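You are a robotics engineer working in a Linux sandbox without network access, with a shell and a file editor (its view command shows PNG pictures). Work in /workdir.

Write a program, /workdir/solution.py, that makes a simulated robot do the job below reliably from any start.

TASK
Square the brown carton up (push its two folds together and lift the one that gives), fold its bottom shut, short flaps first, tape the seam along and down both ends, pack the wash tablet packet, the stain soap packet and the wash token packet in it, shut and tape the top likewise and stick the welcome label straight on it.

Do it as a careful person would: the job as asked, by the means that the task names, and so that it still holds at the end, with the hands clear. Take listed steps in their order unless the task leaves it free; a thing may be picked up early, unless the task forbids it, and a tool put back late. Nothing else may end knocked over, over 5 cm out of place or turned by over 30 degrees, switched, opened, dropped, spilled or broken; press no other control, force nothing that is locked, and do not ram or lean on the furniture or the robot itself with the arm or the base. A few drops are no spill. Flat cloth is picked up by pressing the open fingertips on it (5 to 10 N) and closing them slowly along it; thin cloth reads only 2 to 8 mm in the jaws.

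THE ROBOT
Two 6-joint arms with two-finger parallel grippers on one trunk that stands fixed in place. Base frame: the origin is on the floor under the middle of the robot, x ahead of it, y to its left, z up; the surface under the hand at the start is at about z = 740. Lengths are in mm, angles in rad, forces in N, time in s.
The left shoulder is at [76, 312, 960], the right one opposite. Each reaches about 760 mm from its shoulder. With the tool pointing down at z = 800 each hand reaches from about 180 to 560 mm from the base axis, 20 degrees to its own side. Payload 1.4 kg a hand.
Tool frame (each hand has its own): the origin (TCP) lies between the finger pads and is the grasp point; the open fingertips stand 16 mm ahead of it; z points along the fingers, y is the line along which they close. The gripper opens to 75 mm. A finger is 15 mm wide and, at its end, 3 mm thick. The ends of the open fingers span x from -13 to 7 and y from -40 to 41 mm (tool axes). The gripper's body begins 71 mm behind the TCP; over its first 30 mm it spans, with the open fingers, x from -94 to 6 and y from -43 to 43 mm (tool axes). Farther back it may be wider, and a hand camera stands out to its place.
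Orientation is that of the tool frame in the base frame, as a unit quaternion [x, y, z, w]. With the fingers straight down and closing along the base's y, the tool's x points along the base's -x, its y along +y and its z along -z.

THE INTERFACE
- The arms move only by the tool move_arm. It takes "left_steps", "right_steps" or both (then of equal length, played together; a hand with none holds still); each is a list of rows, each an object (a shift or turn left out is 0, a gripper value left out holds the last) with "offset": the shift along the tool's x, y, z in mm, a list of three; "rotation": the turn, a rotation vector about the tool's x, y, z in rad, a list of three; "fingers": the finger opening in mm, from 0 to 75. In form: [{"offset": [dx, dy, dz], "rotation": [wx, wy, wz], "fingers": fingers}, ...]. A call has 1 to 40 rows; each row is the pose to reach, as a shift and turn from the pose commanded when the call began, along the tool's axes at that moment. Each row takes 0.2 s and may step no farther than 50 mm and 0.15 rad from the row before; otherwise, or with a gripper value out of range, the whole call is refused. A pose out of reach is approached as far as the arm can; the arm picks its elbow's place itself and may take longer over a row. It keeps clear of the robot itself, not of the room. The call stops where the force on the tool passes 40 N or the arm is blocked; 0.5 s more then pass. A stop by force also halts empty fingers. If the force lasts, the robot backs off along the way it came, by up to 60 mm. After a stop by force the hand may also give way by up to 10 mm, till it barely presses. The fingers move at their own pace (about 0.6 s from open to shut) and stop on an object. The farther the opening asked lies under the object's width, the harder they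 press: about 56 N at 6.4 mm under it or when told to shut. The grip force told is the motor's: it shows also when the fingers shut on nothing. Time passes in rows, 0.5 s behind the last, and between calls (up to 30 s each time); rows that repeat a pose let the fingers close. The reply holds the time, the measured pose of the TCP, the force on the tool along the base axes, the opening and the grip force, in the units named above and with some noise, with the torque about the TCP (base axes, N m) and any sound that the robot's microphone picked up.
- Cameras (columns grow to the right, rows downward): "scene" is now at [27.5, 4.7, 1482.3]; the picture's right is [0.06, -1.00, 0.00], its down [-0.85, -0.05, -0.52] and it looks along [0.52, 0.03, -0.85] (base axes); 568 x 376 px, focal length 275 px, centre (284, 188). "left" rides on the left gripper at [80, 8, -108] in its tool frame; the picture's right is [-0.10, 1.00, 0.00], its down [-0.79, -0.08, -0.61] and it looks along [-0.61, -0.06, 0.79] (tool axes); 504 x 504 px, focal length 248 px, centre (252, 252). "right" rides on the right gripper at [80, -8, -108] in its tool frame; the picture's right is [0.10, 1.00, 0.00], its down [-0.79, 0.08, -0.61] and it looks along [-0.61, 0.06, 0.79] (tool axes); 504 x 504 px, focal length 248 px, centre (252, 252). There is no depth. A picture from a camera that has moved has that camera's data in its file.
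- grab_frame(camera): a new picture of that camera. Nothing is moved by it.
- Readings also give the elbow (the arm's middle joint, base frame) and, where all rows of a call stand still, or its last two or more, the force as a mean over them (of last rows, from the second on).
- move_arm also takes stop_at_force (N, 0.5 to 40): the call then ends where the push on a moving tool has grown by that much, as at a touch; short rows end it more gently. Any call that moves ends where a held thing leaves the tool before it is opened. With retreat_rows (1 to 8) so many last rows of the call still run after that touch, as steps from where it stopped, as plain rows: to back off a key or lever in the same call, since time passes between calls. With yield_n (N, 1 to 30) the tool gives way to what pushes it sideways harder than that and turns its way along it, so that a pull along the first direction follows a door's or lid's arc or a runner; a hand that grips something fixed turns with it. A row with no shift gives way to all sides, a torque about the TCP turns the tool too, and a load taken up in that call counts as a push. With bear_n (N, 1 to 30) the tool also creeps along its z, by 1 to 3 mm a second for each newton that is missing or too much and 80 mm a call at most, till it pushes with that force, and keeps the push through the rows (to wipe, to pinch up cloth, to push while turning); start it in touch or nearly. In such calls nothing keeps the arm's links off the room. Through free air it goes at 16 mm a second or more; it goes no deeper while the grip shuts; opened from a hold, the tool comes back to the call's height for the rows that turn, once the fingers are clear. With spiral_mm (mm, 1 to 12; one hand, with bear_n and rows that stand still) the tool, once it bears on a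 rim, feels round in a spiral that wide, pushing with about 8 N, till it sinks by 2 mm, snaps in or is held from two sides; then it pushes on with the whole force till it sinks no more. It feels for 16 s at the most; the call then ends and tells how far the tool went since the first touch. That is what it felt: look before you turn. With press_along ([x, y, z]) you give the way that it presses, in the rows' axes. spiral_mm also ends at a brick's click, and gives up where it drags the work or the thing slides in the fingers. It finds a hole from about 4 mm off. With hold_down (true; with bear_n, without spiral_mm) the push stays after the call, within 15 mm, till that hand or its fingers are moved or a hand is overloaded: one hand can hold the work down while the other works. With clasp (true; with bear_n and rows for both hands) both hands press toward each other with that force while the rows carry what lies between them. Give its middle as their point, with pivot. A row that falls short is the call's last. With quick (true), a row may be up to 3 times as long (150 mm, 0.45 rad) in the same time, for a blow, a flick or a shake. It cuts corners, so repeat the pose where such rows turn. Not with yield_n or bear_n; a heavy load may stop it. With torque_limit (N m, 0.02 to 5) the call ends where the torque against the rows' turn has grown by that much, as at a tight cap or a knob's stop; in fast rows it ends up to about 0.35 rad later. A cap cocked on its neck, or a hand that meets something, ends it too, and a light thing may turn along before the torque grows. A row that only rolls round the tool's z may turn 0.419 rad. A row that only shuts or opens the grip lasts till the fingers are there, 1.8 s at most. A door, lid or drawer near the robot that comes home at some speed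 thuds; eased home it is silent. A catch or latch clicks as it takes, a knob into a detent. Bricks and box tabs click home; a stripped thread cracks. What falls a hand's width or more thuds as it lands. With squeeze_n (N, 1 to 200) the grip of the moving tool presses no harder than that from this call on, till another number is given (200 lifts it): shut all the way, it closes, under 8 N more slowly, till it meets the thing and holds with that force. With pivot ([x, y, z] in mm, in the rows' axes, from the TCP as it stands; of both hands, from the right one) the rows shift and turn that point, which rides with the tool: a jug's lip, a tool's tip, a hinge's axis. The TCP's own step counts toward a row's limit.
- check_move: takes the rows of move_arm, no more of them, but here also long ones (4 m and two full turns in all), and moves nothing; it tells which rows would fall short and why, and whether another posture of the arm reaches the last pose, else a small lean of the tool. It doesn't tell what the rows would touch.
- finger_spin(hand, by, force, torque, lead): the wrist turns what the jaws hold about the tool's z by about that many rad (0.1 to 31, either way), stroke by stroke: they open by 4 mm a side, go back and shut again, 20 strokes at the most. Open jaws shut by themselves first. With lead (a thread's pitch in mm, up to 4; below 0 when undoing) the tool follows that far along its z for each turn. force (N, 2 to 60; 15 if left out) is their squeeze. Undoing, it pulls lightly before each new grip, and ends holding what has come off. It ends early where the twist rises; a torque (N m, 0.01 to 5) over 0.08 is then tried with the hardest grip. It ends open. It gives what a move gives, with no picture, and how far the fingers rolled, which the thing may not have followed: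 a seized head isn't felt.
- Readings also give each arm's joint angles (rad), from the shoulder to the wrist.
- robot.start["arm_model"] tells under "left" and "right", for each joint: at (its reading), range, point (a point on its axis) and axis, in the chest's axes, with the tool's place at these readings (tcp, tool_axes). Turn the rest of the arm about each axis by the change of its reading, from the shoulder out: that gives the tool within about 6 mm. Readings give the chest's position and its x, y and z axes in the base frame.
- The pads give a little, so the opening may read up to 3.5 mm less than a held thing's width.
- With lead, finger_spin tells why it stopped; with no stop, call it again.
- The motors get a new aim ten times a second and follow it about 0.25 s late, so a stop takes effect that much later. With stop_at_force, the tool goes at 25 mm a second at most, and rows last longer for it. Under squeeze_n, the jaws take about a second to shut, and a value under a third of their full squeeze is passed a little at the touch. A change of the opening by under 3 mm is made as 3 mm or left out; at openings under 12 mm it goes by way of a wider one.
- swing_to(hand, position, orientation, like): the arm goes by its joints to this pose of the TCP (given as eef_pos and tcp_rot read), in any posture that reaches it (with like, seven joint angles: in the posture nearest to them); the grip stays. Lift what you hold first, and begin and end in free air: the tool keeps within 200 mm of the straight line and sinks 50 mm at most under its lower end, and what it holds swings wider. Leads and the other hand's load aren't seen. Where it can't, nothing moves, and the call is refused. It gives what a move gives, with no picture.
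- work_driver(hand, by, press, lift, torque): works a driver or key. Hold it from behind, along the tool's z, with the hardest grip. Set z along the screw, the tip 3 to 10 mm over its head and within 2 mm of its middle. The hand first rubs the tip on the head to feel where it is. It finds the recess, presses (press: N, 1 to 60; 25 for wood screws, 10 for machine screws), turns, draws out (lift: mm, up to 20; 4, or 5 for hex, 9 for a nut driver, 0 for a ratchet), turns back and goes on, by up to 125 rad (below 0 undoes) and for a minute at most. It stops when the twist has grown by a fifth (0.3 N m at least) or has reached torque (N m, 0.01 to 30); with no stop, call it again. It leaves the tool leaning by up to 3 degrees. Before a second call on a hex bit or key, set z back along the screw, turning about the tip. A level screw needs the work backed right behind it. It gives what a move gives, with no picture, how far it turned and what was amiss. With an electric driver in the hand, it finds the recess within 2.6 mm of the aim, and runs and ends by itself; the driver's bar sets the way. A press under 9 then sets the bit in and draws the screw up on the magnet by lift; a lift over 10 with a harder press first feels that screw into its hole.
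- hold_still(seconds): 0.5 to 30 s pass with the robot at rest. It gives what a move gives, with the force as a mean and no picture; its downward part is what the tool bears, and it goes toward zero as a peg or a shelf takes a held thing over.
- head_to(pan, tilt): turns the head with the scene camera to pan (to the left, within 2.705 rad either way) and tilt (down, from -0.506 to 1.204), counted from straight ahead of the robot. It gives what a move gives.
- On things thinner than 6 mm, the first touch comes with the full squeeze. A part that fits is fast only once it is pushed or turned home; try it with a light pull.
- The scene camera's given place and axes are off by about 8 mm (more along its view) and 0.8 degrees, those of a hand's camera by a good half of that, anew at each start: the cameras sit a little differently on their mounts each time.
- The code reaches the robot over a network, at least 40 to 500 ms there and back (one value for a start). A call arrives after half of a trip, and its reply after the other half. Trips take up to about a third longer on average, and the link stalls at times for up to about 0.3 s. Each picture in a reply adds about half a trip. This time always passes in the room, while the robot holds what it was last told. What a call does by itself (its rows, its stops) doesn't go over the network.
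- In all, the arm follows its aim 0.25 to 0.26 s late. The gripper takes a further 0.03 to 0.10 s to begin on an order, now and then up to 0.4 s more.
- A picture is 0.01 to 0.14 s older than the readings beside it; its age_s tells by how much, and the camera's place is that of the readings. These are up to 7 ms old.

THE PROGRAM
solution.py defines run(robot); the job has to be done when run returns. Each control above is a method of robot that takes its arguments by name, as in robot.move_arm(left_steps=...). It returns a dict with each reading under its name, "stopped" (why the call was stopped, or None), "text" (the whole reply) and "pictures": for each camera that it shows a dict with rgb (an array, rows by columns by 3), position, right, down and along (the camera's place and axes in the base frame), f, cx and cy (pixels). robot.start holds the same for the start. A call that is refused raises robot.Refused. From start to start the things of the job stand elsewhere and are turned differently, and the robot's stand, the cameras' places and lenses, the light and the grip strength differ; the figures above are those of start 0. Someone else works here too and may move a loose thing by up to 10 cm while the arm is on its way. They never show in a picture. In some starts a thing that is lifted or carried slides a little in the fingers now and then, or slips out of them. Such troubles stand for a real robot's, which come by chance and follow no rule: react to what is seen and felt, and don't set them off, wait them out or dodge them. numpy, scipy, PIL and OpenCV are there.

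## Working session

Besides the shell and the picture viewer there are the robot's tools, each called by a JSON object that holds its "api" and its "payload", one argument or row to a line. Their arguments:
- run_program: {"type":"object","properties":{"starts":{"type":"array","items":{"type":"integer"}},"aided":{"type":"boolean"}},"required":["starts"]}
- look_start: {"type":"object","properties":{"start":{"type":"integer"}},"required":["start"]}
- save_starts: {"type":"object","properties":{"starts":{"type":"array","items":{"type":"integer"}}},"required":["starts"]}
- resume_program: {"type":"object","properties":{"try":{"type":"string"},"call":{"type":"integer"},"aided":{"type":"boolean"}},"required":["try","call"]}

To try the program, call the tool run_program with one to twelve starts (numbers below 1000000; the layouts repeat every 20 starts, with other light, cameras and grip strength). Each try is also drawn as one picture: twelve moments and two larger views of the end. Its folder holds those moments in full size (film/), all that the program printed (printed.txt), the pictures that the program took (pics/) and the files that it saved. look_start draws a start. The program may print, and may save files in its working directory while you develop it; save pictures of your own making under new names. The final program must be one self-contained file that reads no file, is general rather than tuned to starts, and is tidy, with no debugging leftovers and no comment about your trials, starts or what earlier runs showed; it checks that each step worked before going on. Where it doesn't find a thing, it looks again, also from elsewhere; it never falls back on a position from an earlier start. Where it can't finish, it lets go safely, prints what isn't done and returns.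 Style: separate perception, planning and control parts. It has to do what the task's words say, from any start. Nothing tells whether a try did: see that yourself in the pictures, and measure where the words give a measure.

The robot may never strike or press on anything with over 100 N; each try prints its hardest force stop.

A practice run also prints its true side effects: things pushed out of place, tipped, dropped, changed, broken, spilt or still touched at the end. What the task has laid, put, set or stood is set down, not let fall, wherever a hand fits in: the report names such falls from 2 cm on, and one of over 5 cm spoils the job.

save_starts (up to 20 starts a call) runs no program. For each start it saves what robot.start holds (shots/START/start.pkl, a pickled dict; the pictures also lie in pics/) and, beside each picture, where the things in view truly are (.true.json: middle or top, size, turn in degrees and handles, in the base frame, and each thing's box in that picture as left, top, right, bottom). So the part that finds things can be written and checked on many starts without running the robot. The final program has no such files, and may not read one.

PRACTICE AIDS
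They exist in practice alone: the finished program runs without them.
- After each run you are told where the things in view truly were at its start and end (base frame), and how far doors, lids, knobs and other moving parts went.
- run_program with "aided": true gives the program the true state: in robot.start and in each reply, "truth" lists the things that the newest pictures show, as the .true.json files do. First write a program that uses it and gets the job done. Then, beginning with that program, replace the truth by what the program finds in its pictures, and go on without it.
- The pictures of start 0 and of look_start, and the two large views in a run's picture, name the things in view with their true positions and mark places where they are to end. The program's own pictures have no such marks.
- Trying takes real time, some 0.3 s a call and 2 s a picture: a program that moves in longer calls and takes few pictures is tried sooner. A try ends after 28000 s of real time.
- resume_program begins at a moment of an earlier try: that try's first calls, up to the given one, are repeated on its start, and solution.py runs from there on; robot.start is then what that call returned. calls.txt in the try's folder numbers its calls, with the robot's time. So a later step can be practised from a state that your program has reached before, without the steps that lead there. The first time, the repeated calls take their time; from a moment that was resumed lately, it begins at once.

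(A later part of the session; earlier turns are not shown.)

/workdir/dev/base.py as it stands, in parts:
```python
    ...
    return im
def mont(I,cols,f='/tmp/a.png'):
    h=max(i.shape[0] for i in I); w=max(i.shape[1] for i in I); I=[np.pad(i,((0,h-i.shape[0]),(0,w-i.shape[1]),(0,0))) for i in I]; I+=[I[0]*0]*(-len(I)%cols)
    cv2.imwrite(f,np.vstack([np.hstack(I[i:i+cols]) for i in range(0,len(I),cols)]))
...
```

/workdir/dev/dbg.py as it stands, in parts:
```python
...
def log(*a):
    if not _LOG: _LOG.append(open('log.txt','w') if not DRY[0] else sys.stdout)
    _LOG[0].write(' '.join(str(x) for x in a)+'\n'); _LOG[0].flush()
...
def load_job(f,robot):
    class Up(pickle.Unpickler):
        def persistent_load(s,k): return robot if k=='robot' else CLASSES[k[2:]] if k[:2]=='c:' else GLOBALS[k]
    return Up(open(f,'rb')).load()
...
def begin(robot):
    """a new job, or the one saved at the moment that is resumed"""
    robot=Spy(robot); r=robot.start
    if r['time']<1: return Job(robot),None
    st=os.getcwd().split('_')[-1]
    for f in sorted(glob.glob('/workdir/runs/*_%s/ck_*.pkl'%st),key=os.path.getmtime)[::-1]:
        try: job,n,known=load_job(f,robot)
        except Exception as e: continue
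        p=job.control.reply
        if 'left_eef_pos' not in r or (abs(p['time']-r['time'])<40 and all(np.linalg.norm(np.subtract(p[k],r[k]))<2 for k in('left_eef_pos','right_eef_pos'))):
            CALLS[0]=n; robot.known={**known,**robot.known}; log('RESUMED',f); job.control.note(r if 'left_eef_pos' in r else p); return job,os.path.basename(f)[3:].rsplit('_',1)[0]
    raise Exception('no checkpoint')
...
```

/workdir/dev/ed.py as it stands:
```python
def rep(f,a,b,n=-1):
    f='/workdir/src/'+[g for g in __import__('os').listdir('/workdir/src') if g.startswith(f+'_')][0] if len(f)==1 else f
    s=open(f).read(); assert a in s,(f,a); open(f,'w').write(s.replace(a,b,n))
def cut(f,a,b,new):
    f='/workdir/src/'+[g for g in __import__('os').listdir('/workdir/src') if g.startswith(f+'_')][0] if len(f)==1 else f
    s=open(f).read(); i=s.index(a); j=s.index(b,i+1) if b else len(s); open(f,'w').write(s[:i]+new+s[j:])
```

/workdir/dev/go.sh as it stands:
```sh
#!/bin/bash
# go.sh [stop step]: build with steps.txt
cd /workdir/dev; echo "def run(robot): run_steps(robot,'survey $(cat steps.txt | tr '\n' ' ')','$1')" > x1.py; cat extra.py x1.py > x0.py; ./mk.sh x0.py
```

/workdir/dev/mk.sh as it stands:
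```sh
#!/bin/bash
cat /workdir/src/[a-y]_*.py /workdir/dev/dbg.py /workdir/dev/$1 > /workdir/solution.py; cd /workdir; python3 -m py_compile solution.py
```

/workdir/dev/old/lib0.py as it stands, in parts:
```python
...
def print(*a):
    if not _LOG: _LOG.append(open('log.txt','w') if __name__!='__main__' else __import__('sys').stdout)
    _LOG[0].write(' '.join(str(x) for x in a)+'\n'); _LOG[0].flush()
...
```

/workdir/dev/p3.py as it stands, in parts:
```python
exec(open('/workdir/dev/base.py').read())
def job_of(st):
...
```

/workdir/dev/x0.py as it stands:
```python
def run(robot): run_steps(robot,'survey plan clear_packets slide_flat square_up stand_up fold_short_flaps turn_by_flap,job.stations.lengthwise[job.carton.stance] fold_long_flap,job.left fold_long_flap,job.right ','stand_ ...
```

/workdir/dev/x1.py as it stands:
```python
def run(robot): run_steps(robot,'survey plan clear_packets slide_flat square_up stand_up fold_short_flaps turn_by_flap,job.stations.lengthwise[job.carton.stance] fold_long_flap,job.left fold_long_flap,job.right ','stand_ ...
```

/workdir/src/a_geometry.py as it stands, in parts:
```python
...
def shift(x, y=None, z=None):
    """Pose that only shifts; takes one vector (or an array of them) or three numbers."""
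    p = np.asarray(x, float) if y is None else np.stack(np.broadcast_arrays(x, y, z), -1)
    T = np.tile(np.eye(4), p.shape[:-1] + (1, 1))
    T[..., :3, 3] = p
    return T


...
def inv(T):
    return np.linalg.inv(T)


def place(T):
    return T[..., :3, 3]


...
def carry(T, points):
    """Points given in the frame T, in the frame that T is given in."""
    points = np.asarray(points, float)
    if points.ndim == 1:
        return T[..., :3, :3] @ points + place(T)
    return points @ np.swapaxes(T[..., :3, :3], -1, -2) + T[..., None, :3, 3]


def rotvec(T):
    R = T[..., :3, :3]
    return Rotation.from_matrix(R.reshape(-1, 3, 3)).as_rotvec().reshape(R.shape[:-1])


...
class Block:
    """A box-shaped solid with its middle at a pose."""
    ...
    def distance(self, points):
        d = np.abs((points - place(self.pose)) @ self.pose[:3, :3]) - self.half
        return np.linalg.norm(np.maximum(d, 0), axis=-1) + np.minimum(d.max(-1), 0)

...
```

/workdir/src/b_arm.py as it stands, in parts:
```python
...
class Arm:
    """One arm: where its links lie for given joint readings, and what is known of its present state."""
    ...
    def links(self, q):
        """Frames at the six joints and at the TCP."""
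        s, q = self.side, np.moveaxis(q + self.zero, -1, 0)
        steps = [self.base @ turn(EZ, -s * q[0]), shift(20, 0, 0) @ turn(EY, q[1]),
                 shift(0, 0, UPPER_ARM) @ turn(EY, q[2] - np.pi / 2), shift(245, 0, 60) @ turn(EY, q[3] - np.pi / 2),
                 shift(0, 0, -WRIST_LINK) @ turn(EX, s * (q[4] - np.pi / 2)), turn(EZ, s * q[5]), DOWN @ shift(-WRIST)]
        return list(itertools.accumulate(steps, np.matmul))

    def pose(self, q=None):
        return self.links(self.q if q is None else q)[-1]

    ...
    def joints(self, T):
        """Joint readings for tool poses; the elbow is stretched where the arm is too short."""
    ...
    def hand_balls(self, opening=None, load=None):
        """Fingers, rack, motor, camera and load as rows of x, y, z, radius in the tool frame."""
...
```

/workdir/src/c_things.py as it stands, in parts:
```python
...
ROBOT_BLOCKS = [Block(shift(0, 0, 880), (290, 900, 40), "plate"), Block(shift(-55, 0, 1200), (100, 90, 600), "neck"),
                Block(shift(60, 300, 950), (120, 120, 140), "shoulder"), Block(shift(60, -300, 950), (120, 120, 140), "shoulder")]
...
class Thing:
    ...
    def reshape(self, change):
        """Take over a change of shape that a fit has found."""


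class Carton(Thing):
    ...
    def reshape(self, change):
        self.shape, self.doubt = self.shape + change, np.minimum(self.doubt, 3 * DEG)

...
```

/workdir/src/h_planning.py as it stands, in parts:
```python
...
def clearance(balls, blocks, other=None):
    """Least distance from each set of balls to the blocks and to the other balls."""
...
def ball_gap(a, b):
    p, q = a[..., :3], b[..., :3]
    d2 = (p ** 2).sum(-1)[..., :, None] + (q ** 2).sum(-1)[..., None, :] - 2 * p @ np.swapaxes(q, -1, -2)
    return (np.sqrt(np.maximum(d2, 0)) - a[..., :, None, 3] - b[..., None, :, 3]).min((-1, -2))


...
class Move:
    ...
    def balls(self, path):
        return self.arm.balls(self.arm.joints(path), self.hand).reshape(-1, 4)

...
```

{"api": "resume_program", "payload": {
  "try": "057_start12",
  "call": 50,
  "aided": true
}}

```text
start 12: the program ran to its end; ended at 241 s after 104 calls; force stops 0; side effects: none; picture: runs/058_start12/film.png
truly, at the start (base frame, mm): brown carton middle [425.0, 180.0, 742.0], turned -101.0 degrees; wash tablet packet middle [461.0, 400.0, 758.0], turned -92.0 degrees; brown carton inside top [381.0, 189.0, 818.0], turned -101.0 degrees; stain soap packet middle [345.0, 424.0, 755.0], turned 143.0 degrees; wash token packet middle [207.0, 299.0, 755.0], turned 116.0 degrees; welcome label middle [547.0, -224.0, 815.0], turned -82.0 degrees; brown carton back bottom flap middle [308.0, 50.0, 751.0], turned to 0.0 degrees (shut 90.0, open 0.0); brown carton left bottom flap middle [348.0, 231.0, 748.0], turned to 0.0 degrees (shut 90.0, open 0.0); brown carton back wall middle [395.0, 33.0, 751.0], turned to 178.0 degrees (shut 90.0, open 0.0); brown carton front bottom flap middle [338.0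, 197.0, 742.0], turned to 0.0 degrees (shut 90.0, open 0.0); brown carton left wall middle [432.0, 214.0, 748.0], turned to 2.0 degrees (shut 90.0, open 0.0); brown carton back top flap middle [482.0, 15.0, 751.0], turned to 0.0 degrees (shut 90.0, open 0.0); brown carton left top flap middle [515.0, 197.0, 748.0], turned to 0.0 degrees (shut 90.0, open 0.0); brown carton front top flap middle [512.0, 162.0, 742.0], turned to 0.0 degrees (shut 90.0, open 0.0); leaflet middle [676.0, 176.0, 873.0], turned -105.0 degrees
truly, at the end (base frame, mm): brown carton middle [332.0, 89.0, 742.0], turned -102.0 degrees; wash tablet packet middle [464.0, 438.0, 758.0], turned -92.0 degrees; brown carton inside top [288.0, 98.0, 818.0], turned -102.0 degrees; stain soap packet middle [345.0, 424.0, 755.0], turned 143.0 degrees; wash token packet middle [249.0, 337.0, 755.0], turned 118.0 degrees; welcome label middle [547.0, -224.0, 815.0], turned -82.0 degrees; brown carton left wall middle [339.0, 123.0, 748.0], turned to 2.0 degrees (shut 90.0, open 0.0); brown carton right wall middle [292.0, -92.0, 744.0], turned to 2.0 degrees (shut 90.0, open 0.0); brown carton back wall middle [300.0, -58.0, 751.0], turned to 178.0 degrees (shut 90.0, open 0.0); brown carton left bottom flap middle [256.0, 141.0, 748.0], turned to 0.0 degrees (shut 90.0, open 0.0); brown carton right bottom flap middle [209.0, -74.0, 744.0], turned to -0.0 degrees (shut 90.0, open 0.0); brown carton left top flap middle [422.0, 105.0, 748.0], turned to 0.0 degrees (shut 90.0, open 0.0); brown carton right top flap middle [375.0, -110.0, 744.0], turned to -0.0 degrees (shut 90.0, open 0.0); brown carton front bottom flap middle [245.0, 108.0, 742.0], turned to 0.0 degrees (shut 90.0, open 0.0); brown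 carton back bottom flap middle [213.0, -39.0, 751.0], turned to 0.0 degrees (shut 90.0, open 0.0); brown carton back top flap middle [386.0, -77.0, 751.0], turned to 0.0 degrees (shut 90.0, open 0.0)
truly, parts that move: brown carton back bottom flap turns from 90 (shut) to 0 (open) degrees: 0 at the start, 0 to 0 on the way, 0 at the end; brown carton left bottom flap turns from 90 (shut) to 0 (open) degrees: 0 at the start, 0 to 0 on the way, 0 at the end; brown carton back wall turns from 90 (shut) to 0 (open) degrees: 178 at the start, 178 to 178 on the way, 178 at the end; brown carton front bottom flap turns from 90 (shut) to 0 (open) degrees: 0 at the start, 0 to 0 on the way, 0 at the end; brown carton left wall turns from 90 (shut) to 0 (open) degrees: 2 at the start, 2 to 2 on the way, 2 at the end; brown carton back top flap turns from 90 (shut) to 0 (open) degrees: 0 at the start, 0 to 0 on the way, 0 at the end; brown carton left top flap turns from 90 (shut) to 0 (open) degrees: 0 at the start, 0 to 0 on the way, 0 at the end; brown carton front top flap turns from 90 (shut) to 0 (open) degrees: 0 at the start, 0 to 0 on the way, 0 at the end
```

```bash
cd /workdir/dev; cat > l.sh <<'E'
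#!/bin/bash
# l.sh [regex] [run glob]: log of the latest run
R=$(ls -d /workdir/runs/${2:-*} | tail -1); grep -E "${1:-.}" $R/log.txt | grep -v -E '^\s+[~^]+$' | cut -c1-${W:-190}; cp $R/film.png /tmp/f.png
E
chmod +x l.sh; ./l.sh
```

```text
RESUMED /workdir/runs/057_start12/ck_plan_50.pkl
STEP clear_packets
   #51 t109 l [203 298 809] lag [ 0 -1  1] F [ 0 -1  0] w 56.1 m0.58 
SEE #53 wash token packet 1.74 [200 302 116] err [-7.2  2.5  0.5]
   #54 t112 l [201 300 749] lag [ 2 -2  1] F [0 0 1] w 56.1 m0.51 
   #55 t112 l [198 302 747] lag [ 0 -1  1] F [-2  0  1] w 56.1 m0.50 
   #56 t113 l [199 302 747] lag [-1 -1  0] F [0 0 1] w 56.1 m0.50 
   #57 t115 l [199 303 748] lag [-1  0  0] F [0 0 1] w 34.5 m0.50 
   #58 t117 l [238 341 763] lag [ 1 -2 -1] F [-2  0  0] w 34.2 m0.62 
   #59 t118 l [241 341 747] lag [ 2 -1  1] F [-1 -1  2] w 34.2 m0.62 
   #60 t119 l [240 341 747] lag [1 0 0] F [0 0 1] w 56.1 m0.62 
   #61 t121 l [237 342 806] lag [ 0  0 -2] F [ 0 -1 -1] w 56.1 m0.68 
SEE #63 wash token packet 1.92 [241 340 118] err [-7.7  2.9  0.3]
   #64 t142 l [454 401 815] lag [ 0 -1  1] F [-4 -1  1] w 75.0 m0.54 
SEE #66 wash tablet packet 1.99 [456 402  88] err [-4.6  2.3  0.5]
   #67 t145 l [457 403 757] lag [1 1 3] F [2 1 1] w 75.0 m0.57 
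   #68 t146 l [454 401 751] lag [-1  0  0] F [-2  0  0] w 75.0 m0.57 
   #69 t146 l [457 402 755] lag [0 0 0] F [3 1 0] w 75.0 m0.57 
   #70 t149 l [457 402 754] lag [ 0  0 -1] F [1 0 1] w 53.4 m0.57 
   #71 t150 l [461 439 768] lag [-1 -1 -2] F [ 3  2 -2] w 53.4 m0.51 
   #72 t152 l [460 440 754] lag [0 0 3] F [-1  0  1] w 53.4 m0.51 
   #73 t153 l [460 440 753] lag [0 0 2] F [0 0 0] w 75.0 m0.51 
   #74 t154 l [460 440 809] lag [-2  0 -5] F [0 0 0] w 75.0 m0.47 
SEE #76 wash tablet packet 1.99 [461 442  88] err [-2.6  4.2  0.4]
CK clear_packets 77
   cpu 28
STEP slide_flat
   #78 t167 l [434 257 798] lag [-1  2 -2] F [ 4  0 -1] w 30.0 m0.68 
   #79 t171 r [381 -42 803] lag [ 1 -3  3] F [0 0 1] w 0.0 m0.72 
SEE #82 carton 1.85 [ 407  108 -101] [2 0 0 0 0] err [-2.7  1.7  0.5] z746 W2 
   #83 t174 l [438 256 753] lag [2 0 3] F [1 0 1] w 0.3 m0.70 
   #83 t174 r [381 -40 754] lag [2 0 4] F [0 0 1] w 0.0 m0.74 
   #84 t179 l [344 166 747] lag [67 97  4] F [2 2 3] w 0.0 m0.84 right hand out of reach, approached as far as the arm can
   #84 t179 r [ 289 -131  747] lag [  3 114  10] F [2 1 6] w 0.0 m0.61 right hand out of reach, approached as far as the arm can
   HALT right hand out of reach, approached as far as the arm can row 23 (row 23: the arm would meet the robot's body; short by 7.0 mm and 0.017 rad)
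   #85 t181 l [332 161 791] lag [-12  -5  -6] F [-1 -1 -1] w 0.3 m0.82 
   #85 t181 r [ 273 -145  782] lag [-16 -14 -16] F [ 1  0 -2] w 0.0 m0.63 
SEE #88 carton 1.76 [ 314   17 -101] [2 0 0 0 0] err [-1.7  0.9  0.6] z746 W2 
   #90 t185 l [344 165 799] lag [ 0  1 -1] F [ 2  1 -1] w 0.3 m0.82 
   #92 t187 r [ 285 -130  799] lag [ 0  0 -1] F [2 0 0] w 0.0 m0.59 
SEE #95 carton 1.80 [ 315   17 -102] [2 0 0 0 0] err [-1.4  1.2  0.5] z746 W2 
   #96 t190 l [346 164 751] lag [2 0 1] F [0 0 1] w 0.3 m0.85 
   #96 t190 r [ 285 -129  752] lag [1 0 2] F [-1  0  3] w 0.0 m0.54 
   #97 t191 l [343 166 748] lag [64 98  5] F [0 0 1] w 0.3 m0.85 right hand out of reach, approached as far as the arm can
   #97 t191 r [ 283 -133  748] lag [ -5 112  11] F [-1  0  2] w 0.0 m0.54 right hand out of reach, approached as far as the arm can
   HALT right hand out of reach, approached as far as the arm can row 1 (row 1: the arm would meet the robot's body; short by 4.0 mm and 0.017 rad)
   #98 t193 l [341 168 795] lag [-2  1 -3] F [ 0 -1 -1] w 0.3 m0.83 
   #98 t193 r [ 280 -132  796] lag [-3  1 -2] F [ 0 -1 -2] w 0.0 m0.58 
SEE #101 carton 1.76 [ 314   18 -102] [2 0 0 0 0] err [-1.5  2.2  0.6] z746 W2 
   #103 t197 l [344 166 799] lag [ 0  1 -1] F [ 0  0 -2] w 0.3 m0.82 
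   #105 t198 r [ 283 -130  799] lag [-1 -1 -1] F [1 1 0] w 0.0 m0.59 
SEE #108 carton 1.79 [ 315   17 -102] [2 0 0 0 0] err [-0.6  1.3  0.5] z746 W2 
   #109 t202 l [346 163 752] lag [ 1 -1  2] F [0 0 2] w 0.3 m0.85 
   #109 t202 r [ 286 -130  752] lag [1 0 2] F [0 1 2] w 0.0 m0.55 
   #110 t202 l [343 166 747] lag [64 98  4] F [-2  1  4] w 0.3 m0.85 right hand out of reach, approached as far as the arm can
   #110 t202 r [ 284 -132  748] lag [ -5 113  11] F [ 1 -1  3] w 0.0 m0.54 right hand out of reach, approached as far as the arm can
   HALT right hand out of reach, approached as far as the arm can row 2 (row 2: the arm would meet the robot's body; short by 13.0 mm and 0.052 rad)
   #111 t204 l [336 169 791] lag [-7  3 -6] F [ 0  0 -2] w 0.3 m0.83 
   #111 t204 r [ 280 -133  796] lag [-3 -1 -3] F [ 1 -1 -1] w 0.0 m0.58 
SEE #114 carton 1.81 [ 314   17 -102] [2 0 0 0 0] err [-1.5  1.8  0.6] z746 W2 
   #116 t208 l [342 166 798] lag [-3  1 -2] F [ 1  0 -1] w 0.3 m0.83 
   #118 t210 r [ 282 -131  799] lag [-2 -1 -1] F [-1  0  0] w 0.0 m0.59 
SEE #121 carton 1.77 [ 315   17 -102] [2 0 0 0 0] err [-0.4  1.2  0.5] z746 W2 
   #122 t213 l [347 163 752] lag [ 1 -1  2] F [0 1 1] w 0.3 m0.85 
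   #122 t213 r [ 286 -131  751] lag [ 2 -1  1] F [0 1 0] w 0.0 m0.54 
   #123 t214 l [343 165 747] lag [64 97  4] F [0 0 3] w 0.3 m0.85 right hand out of reach, approached as far as the arm can
   #123 t214 r [ 284 -134  748] lag [ -5 111  11] F [ 0 -1  2] w 0.0 m0.54 right hand out of reach, approached as far as the arm can
   HALT right hand out of reach, approached as far as the arm can row 2 (row 2: the arm would meet the robot's body; short by 10.0 mm and 0.035 rad)
   #124 t216 l [337 168 791] lag [-7  3 -6] F [ 1  0 -2] w 0.3 m0.83 
   #124 t216 r [ 279 -135  795] lag [-4 -1 -3] F [ 0  0 -1] w 0.0 m0.58 
SEE #127 carton 1.74 [ 314   18 -102] [2 0 0 0 0] err [-1.5  2.1  0.5] z746 W2 
   #129 t220 l [344 165 799] lag [ 0  0 -1] F [ 0 -1  0] w 0.3 m0.82 
   #131 t221 r [ 283 -131  798] lag [ 0 -2 -2] F [0 0 0] w 0.0 m0.59 
SEE #134 carton 1.79 [ 314   18 -102] [2 0 0 0 0] err [-1.4  2.   0.6] z746 W2 
   #135 t224 l [346 164 753] lag [ 1 -1  3] F [-1  0  0] w 0.3 m0.85 
   #135 t224 r [ 285 -130  751] lag [ 2 -1  1] F [0 0 1] w 0.0 m0.54 
   #136 t225 l [342 166 748] lag [63 98  5] F [ 2 -1  0] w 0.3 m0.84 right hand out of reach, approached as far as the arm can
   #136 t225 r [ 284 -131  748] lag [ -5 113  11] F [0 1 2] w 0.0 m0.54 right hand out of reach, approached as far as the arm can
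   HALT right hand out of reach, approached as far as the arm can row 1 (row 1: the arm would meet the robot's body; short by 5.0 mm and 0.017 rad)
   #137 t227 l [339 168 796] lag [-2  1 -2] F [ 0  0 -2] w 0.3 m0.83 
   #137 t227 r [ 282 -131  796] lag [-2  0 -2] F [ 1  0 -1] w 0.0 m0.59 
SEE #140 carton 1.76 [ 315   18 -102] [2 0 0 0 0] err [-1.1  2.1  0.5] z746 W2 
   #142 t231 l [342 165 798] lag [-3  1 -2] F [0 0 0] w 0.3 m0.83 
   #144 t233 r [ 283 -131  799] lag [-1 -1 -1] F [0 1 0] w 0.0 m0.59 
SEE #147 carton 1.84 [ 314   17 -102] [2 0 0 0 0] err [-1.4  1.8  0.6] z746 W2 
   #148 t236 l [346 163 753] lag [ 1 -1  3] F [ 0 -1  0] w 0.3 m0.85 
   #148 t236 r [ 284 -130  752] lag [ 1 -1  2] F [1 1 0] w 0.0 m0.53 
   #149 t237 l [342 165 747] lag [63 97  4] F [ 2 -1  0] w 0.3 m0.85 right hand out of reach, approached as far as the arm can
   #149 t237 r [ 283 -131  751] lag [ -4 114  14] F [-1  0  2] w 0.0 m0.53 right hand out of reach, approached as far as the arm can
   HALT right hand out of reach, approached as far as the arm can row 1 (row 1: the arm would meet the robot's body; short by 5.0 mm and 0.017 rad)
   #150 t238 l [340 167 796] lag [-2  1 -1] F [ 1  0 -1] w 0.3 m0.83 
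   #150 t238 r [ 280 -132  798] lag [-4 -1 -3] F [ 0  0 -2] w 0.0 m0.58 
SEE #153 carton 1.84 [ 314   17 -102] [2 0 0 0 0] err [-1.3  1.6  0.6] z746 W2 
CK slide_flat 154
   cpu 18
STEP square_up
FAIL square_up   File "solution.py", line 1640, in <lambda>
    paths = self.approach(carton, lambda pose: self.ways(squaring_moves(self.arms), pose, carton))
  File "solution.py", line 1517, in ways
    return {move.arm: move.path(work, self.around(*things)) for move in moves}
  File "solution.py", line 911, in path
    raise Trouble("the %s hand has no posture for the step" % self.arm.name)
<run_path>.Trouble: the right hand has no posture for the step
```

```bash
cd /workdir/dev; cat > extra.py <<'E'
def probe(job):
    C=job.control; a=C.nominal[job.right]; rng=np.random.default_rng(0); T0=a.pose(C.told[job.right]); D=[]
    q=rng.uniform([-.6,-1.0,.8,-1.4,.2,-2],[2.2,1.6,3.0,1.45,2.9,2],(60000,6)); P=a.pose(q); q=q[(P[:,2,3]>745)&(P[:,2,3]<1050)&(P[:,0,3]>150)&(P[:,0,3]<430)&(P[:,2,2]<.3)][:6000]
    B=a.balls(q,a.hand_balls(75)); g=clearance(B,[Block(shift(0,0,700),(290,900,400))]+ROBOT_BLOCKS); low=(B[...,2]-B[...,3]).min(1)
    q=q[(g<35)&(g>-70)&(low>735)][:500]; log(len(q))
    for k in q:
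        R=inv(T0)@a.pose(k); r=C.robot.check_move(right_steps=[dict(offset=place(R).tolist(),rotation=rotvec(R).tolist())]); D.append((k,r['text']))
        if len(D)<7: log(k.round(2).tolist(),r['text'])
    pickle.dump(D,open('probe.pkl','wb'))
E
echo "probe" > /tmp/s; cp steps.txt steps.bak; cp /tmp/s steps.txt; ./go.sh; cp steps.bak steps.txt
```

```text
(no output)
```

{"api": "resume_program", "payload": {
  "try": "056_start12",
  "call": 49
}}

```text
start 12: the program crashed; ended at 92 s after 0 calls; force stops 0; side effects: none; picture: runs/059_start12/film.png
truly, at the start (base frame, mm): brown carton middle [425.0, 180.0, 742.0], turned -101.0 degrees; wash tablet packet middle [461.0, 400.0, 758.0], turned -92.0 degrees; brown carton inside top [381.0, 189.0, 818.0], turned -101.0 degrees; stain soap packet middle [345.0, 424.0, 755.0], turned 143.0 degrees; wash token packet middle [207.0, 299.0, 755.0], turned 116.0 degrees; welcome label middle [547.0, -224.0, 815.0], turned -82.0 degrees; brown carton back bottom flap middle [308.0, 50.0, 751.0], turned to 0.0 degrees (shut 90.0, open 0.0); brown carton left bottom flap middle [348.0, 231.0, 748.0], turned to 0.0 degrees (shut 90.0, open 0.0); brown carton back wall middle [395.0, 33.0, 751.0], turned to 178.0 degrees (shut 90.0, open 0.0); brown carton front bottom flap middle [338.0, 197.0, 742.0], turned to 0.0 degrees (shut 90.0, open 0.0); brown carton left wall middle [432.0, 214.0, 748.0], turned to 2.0 degrees (shut 90.0, open 0.0); brown carton back top flap middle [482.0, 15.0, 751.0], turned to 0.0 degrees (shut 90.0, open 0.0); brown carton left top flap middle [515.0, 197.0, 748.0], turned to 0.0 degrees (shut 90.0, open 0.0); brown carton front top flap middle [512.0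, 162.0, 742.0], turned to 0.0 degrees (shut 90.0, open 0.0); leaflet middle [676.0, 176.0, 873.0], turned -105.0 degrees
truly, at the end (base frame, mm): wash tablet packet middle [461.0, 400.0, 758.0], turned -92.0 degrees; brown carton inside top [381.0, 189.0, 818.0], turned -101.0 degrees; stain soap packet middle [345.0, 424.0, 755.0], turned 143.0 degrees; wash token packet middle [207.0, 299.0, 755.0], turned 116.0 degrees; welcome label middle [547.0, -224.0, 815.0], turned -82.0 degrees; red tape gun middle [428.0, -401.0, 769.0], turned 7.0 degrees; brown carton left bottom flap middle [348.0, 231.0, 748.0], turned to 0.0 degrees (shut 90.0, open 0.0)
truly, parts that move: brown carton back bottom flap turns from 90 (shut) to 0 (open) degrees: 0 at the start, 0 to 0 on the way, 0 at the end; brown carton left bottom flap turns from 90 (shut) to 0 (open) degrees: 0 at the start, 0 to 0 on the way, 0 at the end; brown carton back wall turns from 90 (shut) to 0 (open) degrees: 178 at the start, 178 to 178 on the way, 178 at the end; brown carton front bottom flap turns from 90 (shut) to 0 (open) degrees: 0 at the start, 0 to 0 on the way, 0 at the end; brown carton left wall turns from 90 (shut) to 0 (open) degrees: 2 at the start, 2 to 2 on the way, 2 at the end; brown carton back top flap turns from 90 (shut) to 0 (open) degrees: 0 at the start, 0 to 0 on the way, 0 at the end; brown carton left top flap turns from 90 (shut) to 0 (open) degrees: 0 at the start, 0 to 0 on the way, 0 at the end; brown carton front top flap turns from 90 (shut) to 0 (open) degrees: 0 at the start, 0 to 0 on the way, 0 at the end
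Traceback (most recent call last):
  File "solution.py", line 1918, in run
    def run(robot): run_steps(robot,'survey probe ','')
                    ~~~~~~~~~^^^^^^^^^^^^^^^^^^^^^^^^^^
  File "solution.py", line 1901, in run_steps
    for name in steps[steps.index(done)+1 if done else 0:]:
                      ~~~~~~~~~~~^^^^^^
ValueError: 'plan' is not in list
```

```bash
cd /workdir/dev; W=500 ./l.sh
```

```text
RESUMED /workdir/runs/057_start12/ck_plan_50.pkl
```

```bash
cd /workdir/dev; python3 - <<'E'
from ed import *
rep('dbg.py',"abs(p['time']-r['time'])<40","abs(p['time']-r['time'])<0.3")
E
cp /tmp/s steps.txt; ./go.sh; cp steps.bak steps.txt
```

```text
(no output)
```

{"api": "resume_program", "payload": {
  "try": "056_start12",
  "call": 49
}}

```text
start 12: the program ran to its end; ended at 146 s after 501 calls; force stops 0; side effects: none; picture: runs/060_start12/film.png
truly, at the start (base frame, mm): brown carton middle [425.0, 180.0, 742.0], turned -101.0 degrees; wash tablet packet middle [461.0, 400.0, 758.0], turned -92.0 degrees; brown carton inside top [381.0, 189.0, 818.0], turned -101.0 degrees; stain soap packet middle [345.0, 424.0, 755.0], turned 143.0 degrees; wash token packet middle [207.0, 299.0, 755.0], turned 116.0 degrees; welcome label middle [547.0, -224.0, 815.0], turned -82.0 degrees; brown carton back bottom flap middle [308.0, 50.0, 751.0], turned to 0.0 degrees (shut 90.0, open 0.0); brown carton left bottom flap middle [348.0, 231.0, 748.0], turned to 0.0 degrees (shut 90.0, open 0.0); brown carton back wall middle [395.0, 33.0, 751.0], turned to 178.0 degrees (shut 90.0, open 0.0); brown carton front bottom flap middle [338.0, 197.0, 742.0], turned to 0.0 degrees (shut 90.0, open 0.0); brown carton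 left wall middle [432.0, 214.0, 748.0], turned to 2.0 degrees (shut 90.0, open 0.0); brown carton back top flap middle [482.0, 15.0, 751.0], turned to 0.0 degrees (shut 90.0, open 0.0); brown carton left top flap middle [515.0, 197.0, 748.0], turned to 0.0 degrees (shut 90.0, open 0.0); brown carton front top flap middle [512.0, 162.0, 742.0], turned to 0.0 degrees (shut 90.0, open 0.0); leaflet middle [676.0, 176.0, 873.0], turned -105.0 degrees
truly, at the end (base frame, mm): wash tablet packet middle [461.0, 400.0, 758.0], turned -92.0 degrees; brown carton inside top [381.0, 189.0, 818.0], turned -101.0 degrees; stain soap packet middle [345.0, 424.0, 755.0], turned 143.0 degrees; wash token packet middle [207.0, 299.0, 755.0], turned 116.0 degrees; welcome label middle [547.0, -224.0, 815.0], turned -82.0 degrees; red tape gun middle [428.0, -401.0, 769.0], turned 7.0 degrees; brown carton left bottom flap middle [348.0, 231.0, 748.0], turned to 0.0 degrees (shut 90.0, open 0.0)
truly, parts that move: brown carton back bottom flap turns from 90 (shut) to 0 (open) degrees: 0 at the start, 0 to 0 on the way, 0 at the end; brown carton left bottom flap turns from 90 (shut) to 0 (open) degrees: 0 at the start, 0 to 0 on the way, 0 at the end; brown carton back wall turns from 90 (shut) to 0 (open) degrees: 178 at the start, 178 to 178 on the way, 178 at the end; brown carton front bottom flap turns from 90 (shut) to 0 (open) degrees: 0 at the start, 0 to 0 on the way, 0 at the end; brown carton left wall turns from 90 (shut) to 0 (open) degrees: 2 at the start, 2 to 2 on the way, 2 at the end; brown carton back top flap turns from 90 (shut) to 0 (open) degrees: 0 at the start, 0 to 0 on the way, 0 at the end; brown carton left top flap turns from 90 (shut) to 0 (open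) degrees: 0 at the start, 0 to 0 on the way, 0 at the end; brown carton front top flap turns from 90 (shut) to 0 (open) degrees: 0 at the start, 0 to 0 on the way, 0 at the end
```

```bash
cd /workdir/dev; W=500 ./l.sh
```

```text
RESUMED /workdir/runs/056_start12/ck_survey_49.pkl
STEP probe
500
[1.1, 0.9, 2.0, 1.26, 2.4, -1.99] right hand would fall short: row 1 (row 1: joint 6 at its end (1 is at the shoulder); short by 178.0 mm and 0.803 rad; no clear posture reaches the last pose from here; it does with the tool turned by [-0.035, 0.087, -0.244] rad about the base axes)
[1.52, 0.33, 2.84, -1.21, 2.47, -1.73] right hand would fall short: row 1 (row 1: the arm would meet the robot's body; short by 301.0 mm and 1.484 rad; no clear posture reaches the last pose from here; it does with the tool turned by [-0.297, 0.349, -0.227] rad about the base axes)
[1.85, 0.23, 2.81, 0.78, 2.67, -1.49] right hand would fall short: row 1 (row 1: the arm would meet the robot's body; short by 139.0 mm and 0.733 rad; no clear posture reaches the last pose from here)
[-0.22, -0.19, 2.38, 1.17, 1.12, -1.04] every row is in reach
[1.28, 0.98, 1.04, 0.38, 1.32, 0.46] every row is in reach
[-0.37, -0.16, 2.84, -0.05, 2.62, -0.16] every row is in reach
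CK probe 550
   cpu 1
```

```bash
cd /workdir/dev; cat > t.py <<'E'
exec(open('/workdir/dev/base.py').read())
import re,collections
D=pickle.load(open('/workdir/runs/060_start12/probe.pkl','rb')); a=Arm('right')
print(collections.Counter(re.sub(r'-?[\d.]+','#',t)[38:] for q,t in D).most_common(8))
Q=np.array([q for q,t in D]); bad=np.array(['no clear' in t for q,t in D]); good=np.array(['every row' in t for q,t in D]); 
B=a.balls(Q,a.hand_balls(75)); print(bad.sum(),good.sum())
g=clearance(B,ROBOT_BLOCKS)
print('good with least',np.sort(g[good])[:30].round()); print('bad with most',np.sort(g[bad])[::-1][:40].round())
import matplotlib; matplotlib.use('Agg'); import matplotlib.pyplot as plt
f,ax=plt.subplots(1,2,figsize=(14,7))
p=B[good].reshape(-1,4); p=p[p[:,0]-p[:,3]<220]
ax[0].scatter(p[:,0]-p[:,3],p[:,2],s=2,c='g'); s=p[p[:,2]<870]; ax[1].scatter(s[:,0]-s[:,3],s[:,1],s=2,c='g')
for b,gg in zip(B[bad],g[bad]):
    if gg>8:
        b=b[b[:,2]<1000]; k=(b[:,0]-b[:,3]).argmin(); ax[0].scatter(b[k,0]-b[k,3],b[k,2],c='r'); ax[1].scatter(b[k,0]-b[k,3],b[k,1],c='r')
ax[0].set_ylim(730,1100); plt.savefig('/tmp/a.png',dpi=80)
E
python3 t.py
```

```text
[('', 241), ("w #: the arm would meet the robot's body; short by # mm and # rad; no clear posture reaches the last pose from here; it does with the tool turned by [#, #, #] rad about the base axes)", 104), ("w #: the arm would meet the robot's body; short by # mm and # rad; no clear posture reaches the last pose from here)", 87), ("w #: the arm would meet the robot's body; short by # mm and # rad; another posture of the arm reaches the last pose)", 23), ('w #: joint # at its end (# is at the shoulder); short by # mm and # rad; another posture of the arm reaches the last pose)', 19), ('w #: joint # at its end (# is at the shoulder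); short by # mm and # rad; no clear posture reaches the last pose from here)', 12), ('w #: joint # at its end (# is at the shoulder); short by # mm and # rad; no clear posture reaches the last pose from here; it does with the tool turned by [#, #, #] rad about the base axes)', 9), ('w #: the arm would meet the other arm; short by # mm and # rad; no clear posture reaches the last pose from here; it does with the tool turned by [#, #, #] rad about the base axes)', 4)]
217 241
good with least [-40. -37. -28. -25. -24. -24. -23. -23. -22. -21. -21. -20. -20. -20. -20. -19. -19. -19. -19. -18. -18. -18. -18. -17. -17. -16. -15. -14. -14. -13.]
bad with most [ 46.  45.  37.  22.  21.  15.  12.  11.  11.  11.   9.   9.   8.   8.   7.   6.   5.   5.   4.   4.   3.   2.   2.   1.  -2.  -2.  -3.  -3.  -3.  -4.  -5.  -5.  -6.  -7.  -7.  -8.  -9. -10. -10. -10.]Traceback (most recent call last):
  File "/workdir/dev/t.py", line 9, in <module>
    import matplotlib; matplotlib.use('Agg'); import matplotlib.pyplot as plt
    ^^^^^^^^^^^^^^^^^
ModuleNotFoundError: No module named 'matplotlib'
```

```bash
cd /workdir/dev; cat > t.py <<'E'
exec(open('/workdir/dev/base.py').read())
D=pickle.load(open('/workdir/runs/060_start12/probe.pkl','rb')); a=Arm('right'); D=[(q,t) for q,t in D if 'other arm' not in t]
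Q=np.array([q for q,t in D]); bad=np.array(['no clear' in t for q,t in D]); good=np.array(['every row' in t for q,t in D]); 
B=a.balls(Q,a.hand_balls(75)); nh=len(a.hand_balls(75))
def blk(x1,y,z0,z1): return Block(shift(0,0,(z0+z1)/2),(2*x1,2*y,z1-z0))
def gaps(p): return np.array([(b.distance(B[...,:3])-B[...,3]).min(1) for b in [blk(*p[:4]),Block(shift(p[4]-60,-300,p[6]-100),(120,2*p[5],200))]]).min(0)
def loss(p):
    g=gaps(p); return np.minimum(np.maximum(0,3-g[good]),25).sum()+np.minimum(np.maximum(0,g[bad]+3),25).sum()
for z0 in (860,700):
  r=optimize.minimize(loss,[145,450,z0,900,120,60,1020],method='Powell'); print(r.x,r.fun); g=gaps(r.x); print(np.sort(g[good])[:20].round(),np.sort(g[bad])[::-1][:20].round())
for i in np.flatnonzero(bad&(g>8)):
    b=B[i]; k=(b[:,0]-b[:,3]).argmin(); L=a.links(Q[i]); up=carry(L[1],np.array([(0,0,z) for z in np.linspace(0,264,10)])); 
    print(g[i].round(),Q[i].round(2).tolist(),b[:nh][(b[:nh,0]-b[:nh,3]).argmin()], 'upper',ball_gap(b[:nh],np.c_[up,np.zeros(10)]).round())
J=load_job(glob.glob('/workdir/runs/058_start12/ck_slide*')[0],None)[0]; a=J.right; print(a.pose().round(2),a.q.round(2).tolist()); b=a.balls(a.joints(shift(0,0,-55)@a.pose())); print(b[(b[:,0]-b[:,3]).argsort()[:4]])
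E
python3 t.py
```

```text
[ 159.8  434.9  686.2  855.4  104.2   41.6 1003.3] 233.21602959734676
[-5. -3. -2. -2. -2. -1. -1.  0.  1.  1.  1.  2.  2.  2.  2.  2.  3.  3.  3.  3.] [58. 34. 27. 15. 11.  9.  6.  5.  5.  4.  3.  3.  2.  2. -0. -1. -2. -2. -2. -2.]
[ 159.8  436.4  710.5  855.4  103.9   49.2 1001.7] 230.32527565084126
[-6. -3. -2. -2. -2. -1. -1. -1.  0.  1.  1.  2.  2.  2.  2.  2.  2.  2.  3.  3.] [58. 28. 26. 16.  9.  7.  5.  5.  5.  3.  3.  3.  2. -0. -1. -2. -2. -2. -2. -3.]
16.0 [1.01, -0.77, 2.39, 1.3, 2.15, 0.39] [  49.8 -298.7 1039.8   22. ] upper 19.0
26.0 [1.82, 0.21, 2.21, 1.42, 2.72, 0.87] [  -1.1  -73.3 1018.    31. ] upper 49.0
9.0 [1.34, 0.85, 1.56, -0.55, 1.43, -0.12] [123.8 302.1 969.6  16. ] upper 289.0
28.0 [-0.13, -0.13, 2.35, 1.3, 0.54, -0.21] [ 118.2 -285.5 1049.7   22. ] upper 30.0
58.0 [1.66, 1.13, 0.89, -0.27, 2.6, -1.68] [   7.2  273.5 1008.6   31. ] upper 242.0
[[  -1.    -0.1    0.1  277.6]
 [   0.     0.9    0.5 -139.9]
 [  -0.2    0.5   -0.9  811.8]
 [   0.     0.     0.     1. ]] [0.3, 0.16, 2.47, 0.24, 1.12, 0.36]
[[ 160.9 -266.1 1199.4   36. ]
 [ 178.  -205.2  842.5   22. ]
 [ 222.7 -246.1 1154.4   36. ]
 [ 206.8 -201.3  840.2   14. ]]
```

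```bash
cd /workdir/dev; grep -h -o "HALT.*" ../runs/*/log.txt | cut -c1-110 | sed 's/[0-9.]\+/#/g' | sort | uniq -c | sort -rn | head; grep -h -i -o ".\{60\}left the.\{80\}" ../runs/*/log.txt ../runs/*/printed.txt | head -3; grep -h -i "snap\|sound" ../runs/05[0-3]*/log.txt | head -5 | cut -c1-250
```

```text
      5 HALT right hand out of reach, approached as far as the arm can row # (row #: the arm would meet the robot's bo
      2 HALT left hand out of reach, approached as far as the arm can row # (row #: the arm would meet the robot's bod
      1 HALT stopped in row # (left hand): the force on the tool passed its limit at # N (the readings are from after
      1 HALT stopped in row # (left hand): the force on the tool passed its limit at # N (the readings are from afte
      1 HALT stopped in row # (left hand): the arm was blocked (forearm on something outside); the commanded pose is n
      1 HALT right hand out of reach, approached as far as the arm can row # (row #: the arm would meet the robot's 
      1 HALT left hand out of reach, approached as far as the arm can row # (row #: the arm would meet the robot's b
   #232 t388 r [ 183   62 1047] lag [ -4  -4 -39] F [ 1  1 -4] w 21.8 m0.41  snap
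   #226 t389 r [ 184   62 1047] lag [ -4  -4 -39] F [ 0 -1 -4] w 21.8 m0.41  rip, snap
   #223 t378 r [ 181   48 1032] lag [-22   2 -59] F [-3 -1 -2] w 21.8 m0.24  snap
```

```bash
cd /workdir/dev; grep -h -i "stopped\|held" ../runs/0[0-5]*/log.txt ../runs/*/printed.txt | cut -c1-330 | sed 's/[0-9.]\+/#/g' | grep -o "stopped.*\|held.*" | sort | uniq -c | sort -rn | head -8
```

```text
      7 stopped in row # (right hand): the held thing left the tool; the commanded pose is now the measured one
      2 stopped on its way: right hand out of reach, approached as far as the arm can
      2 stopped on its way: %s" % (hand, self#halted))
      2 stopped on its way: %s" % (arm#name, self#halted))
      2 stopped in row # (right hand): the force on the tool passed its limit at # N (the readings are from after the stop); the commanded pose is now the measured one
      2 stopped in row # (left hand): the force on the tool passed its limit at # N (the readings are from after the stop); the commanded pose is now the measured one 
      2 stopped in row # (left hand): the force on the tool passed its limit at # N (the readings are from after the stop); the commanded pose is now the measured one
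      2 stopped in row # (left hand): the arm was blocked (hand on something outside); the commanded pose is now the measured one
```

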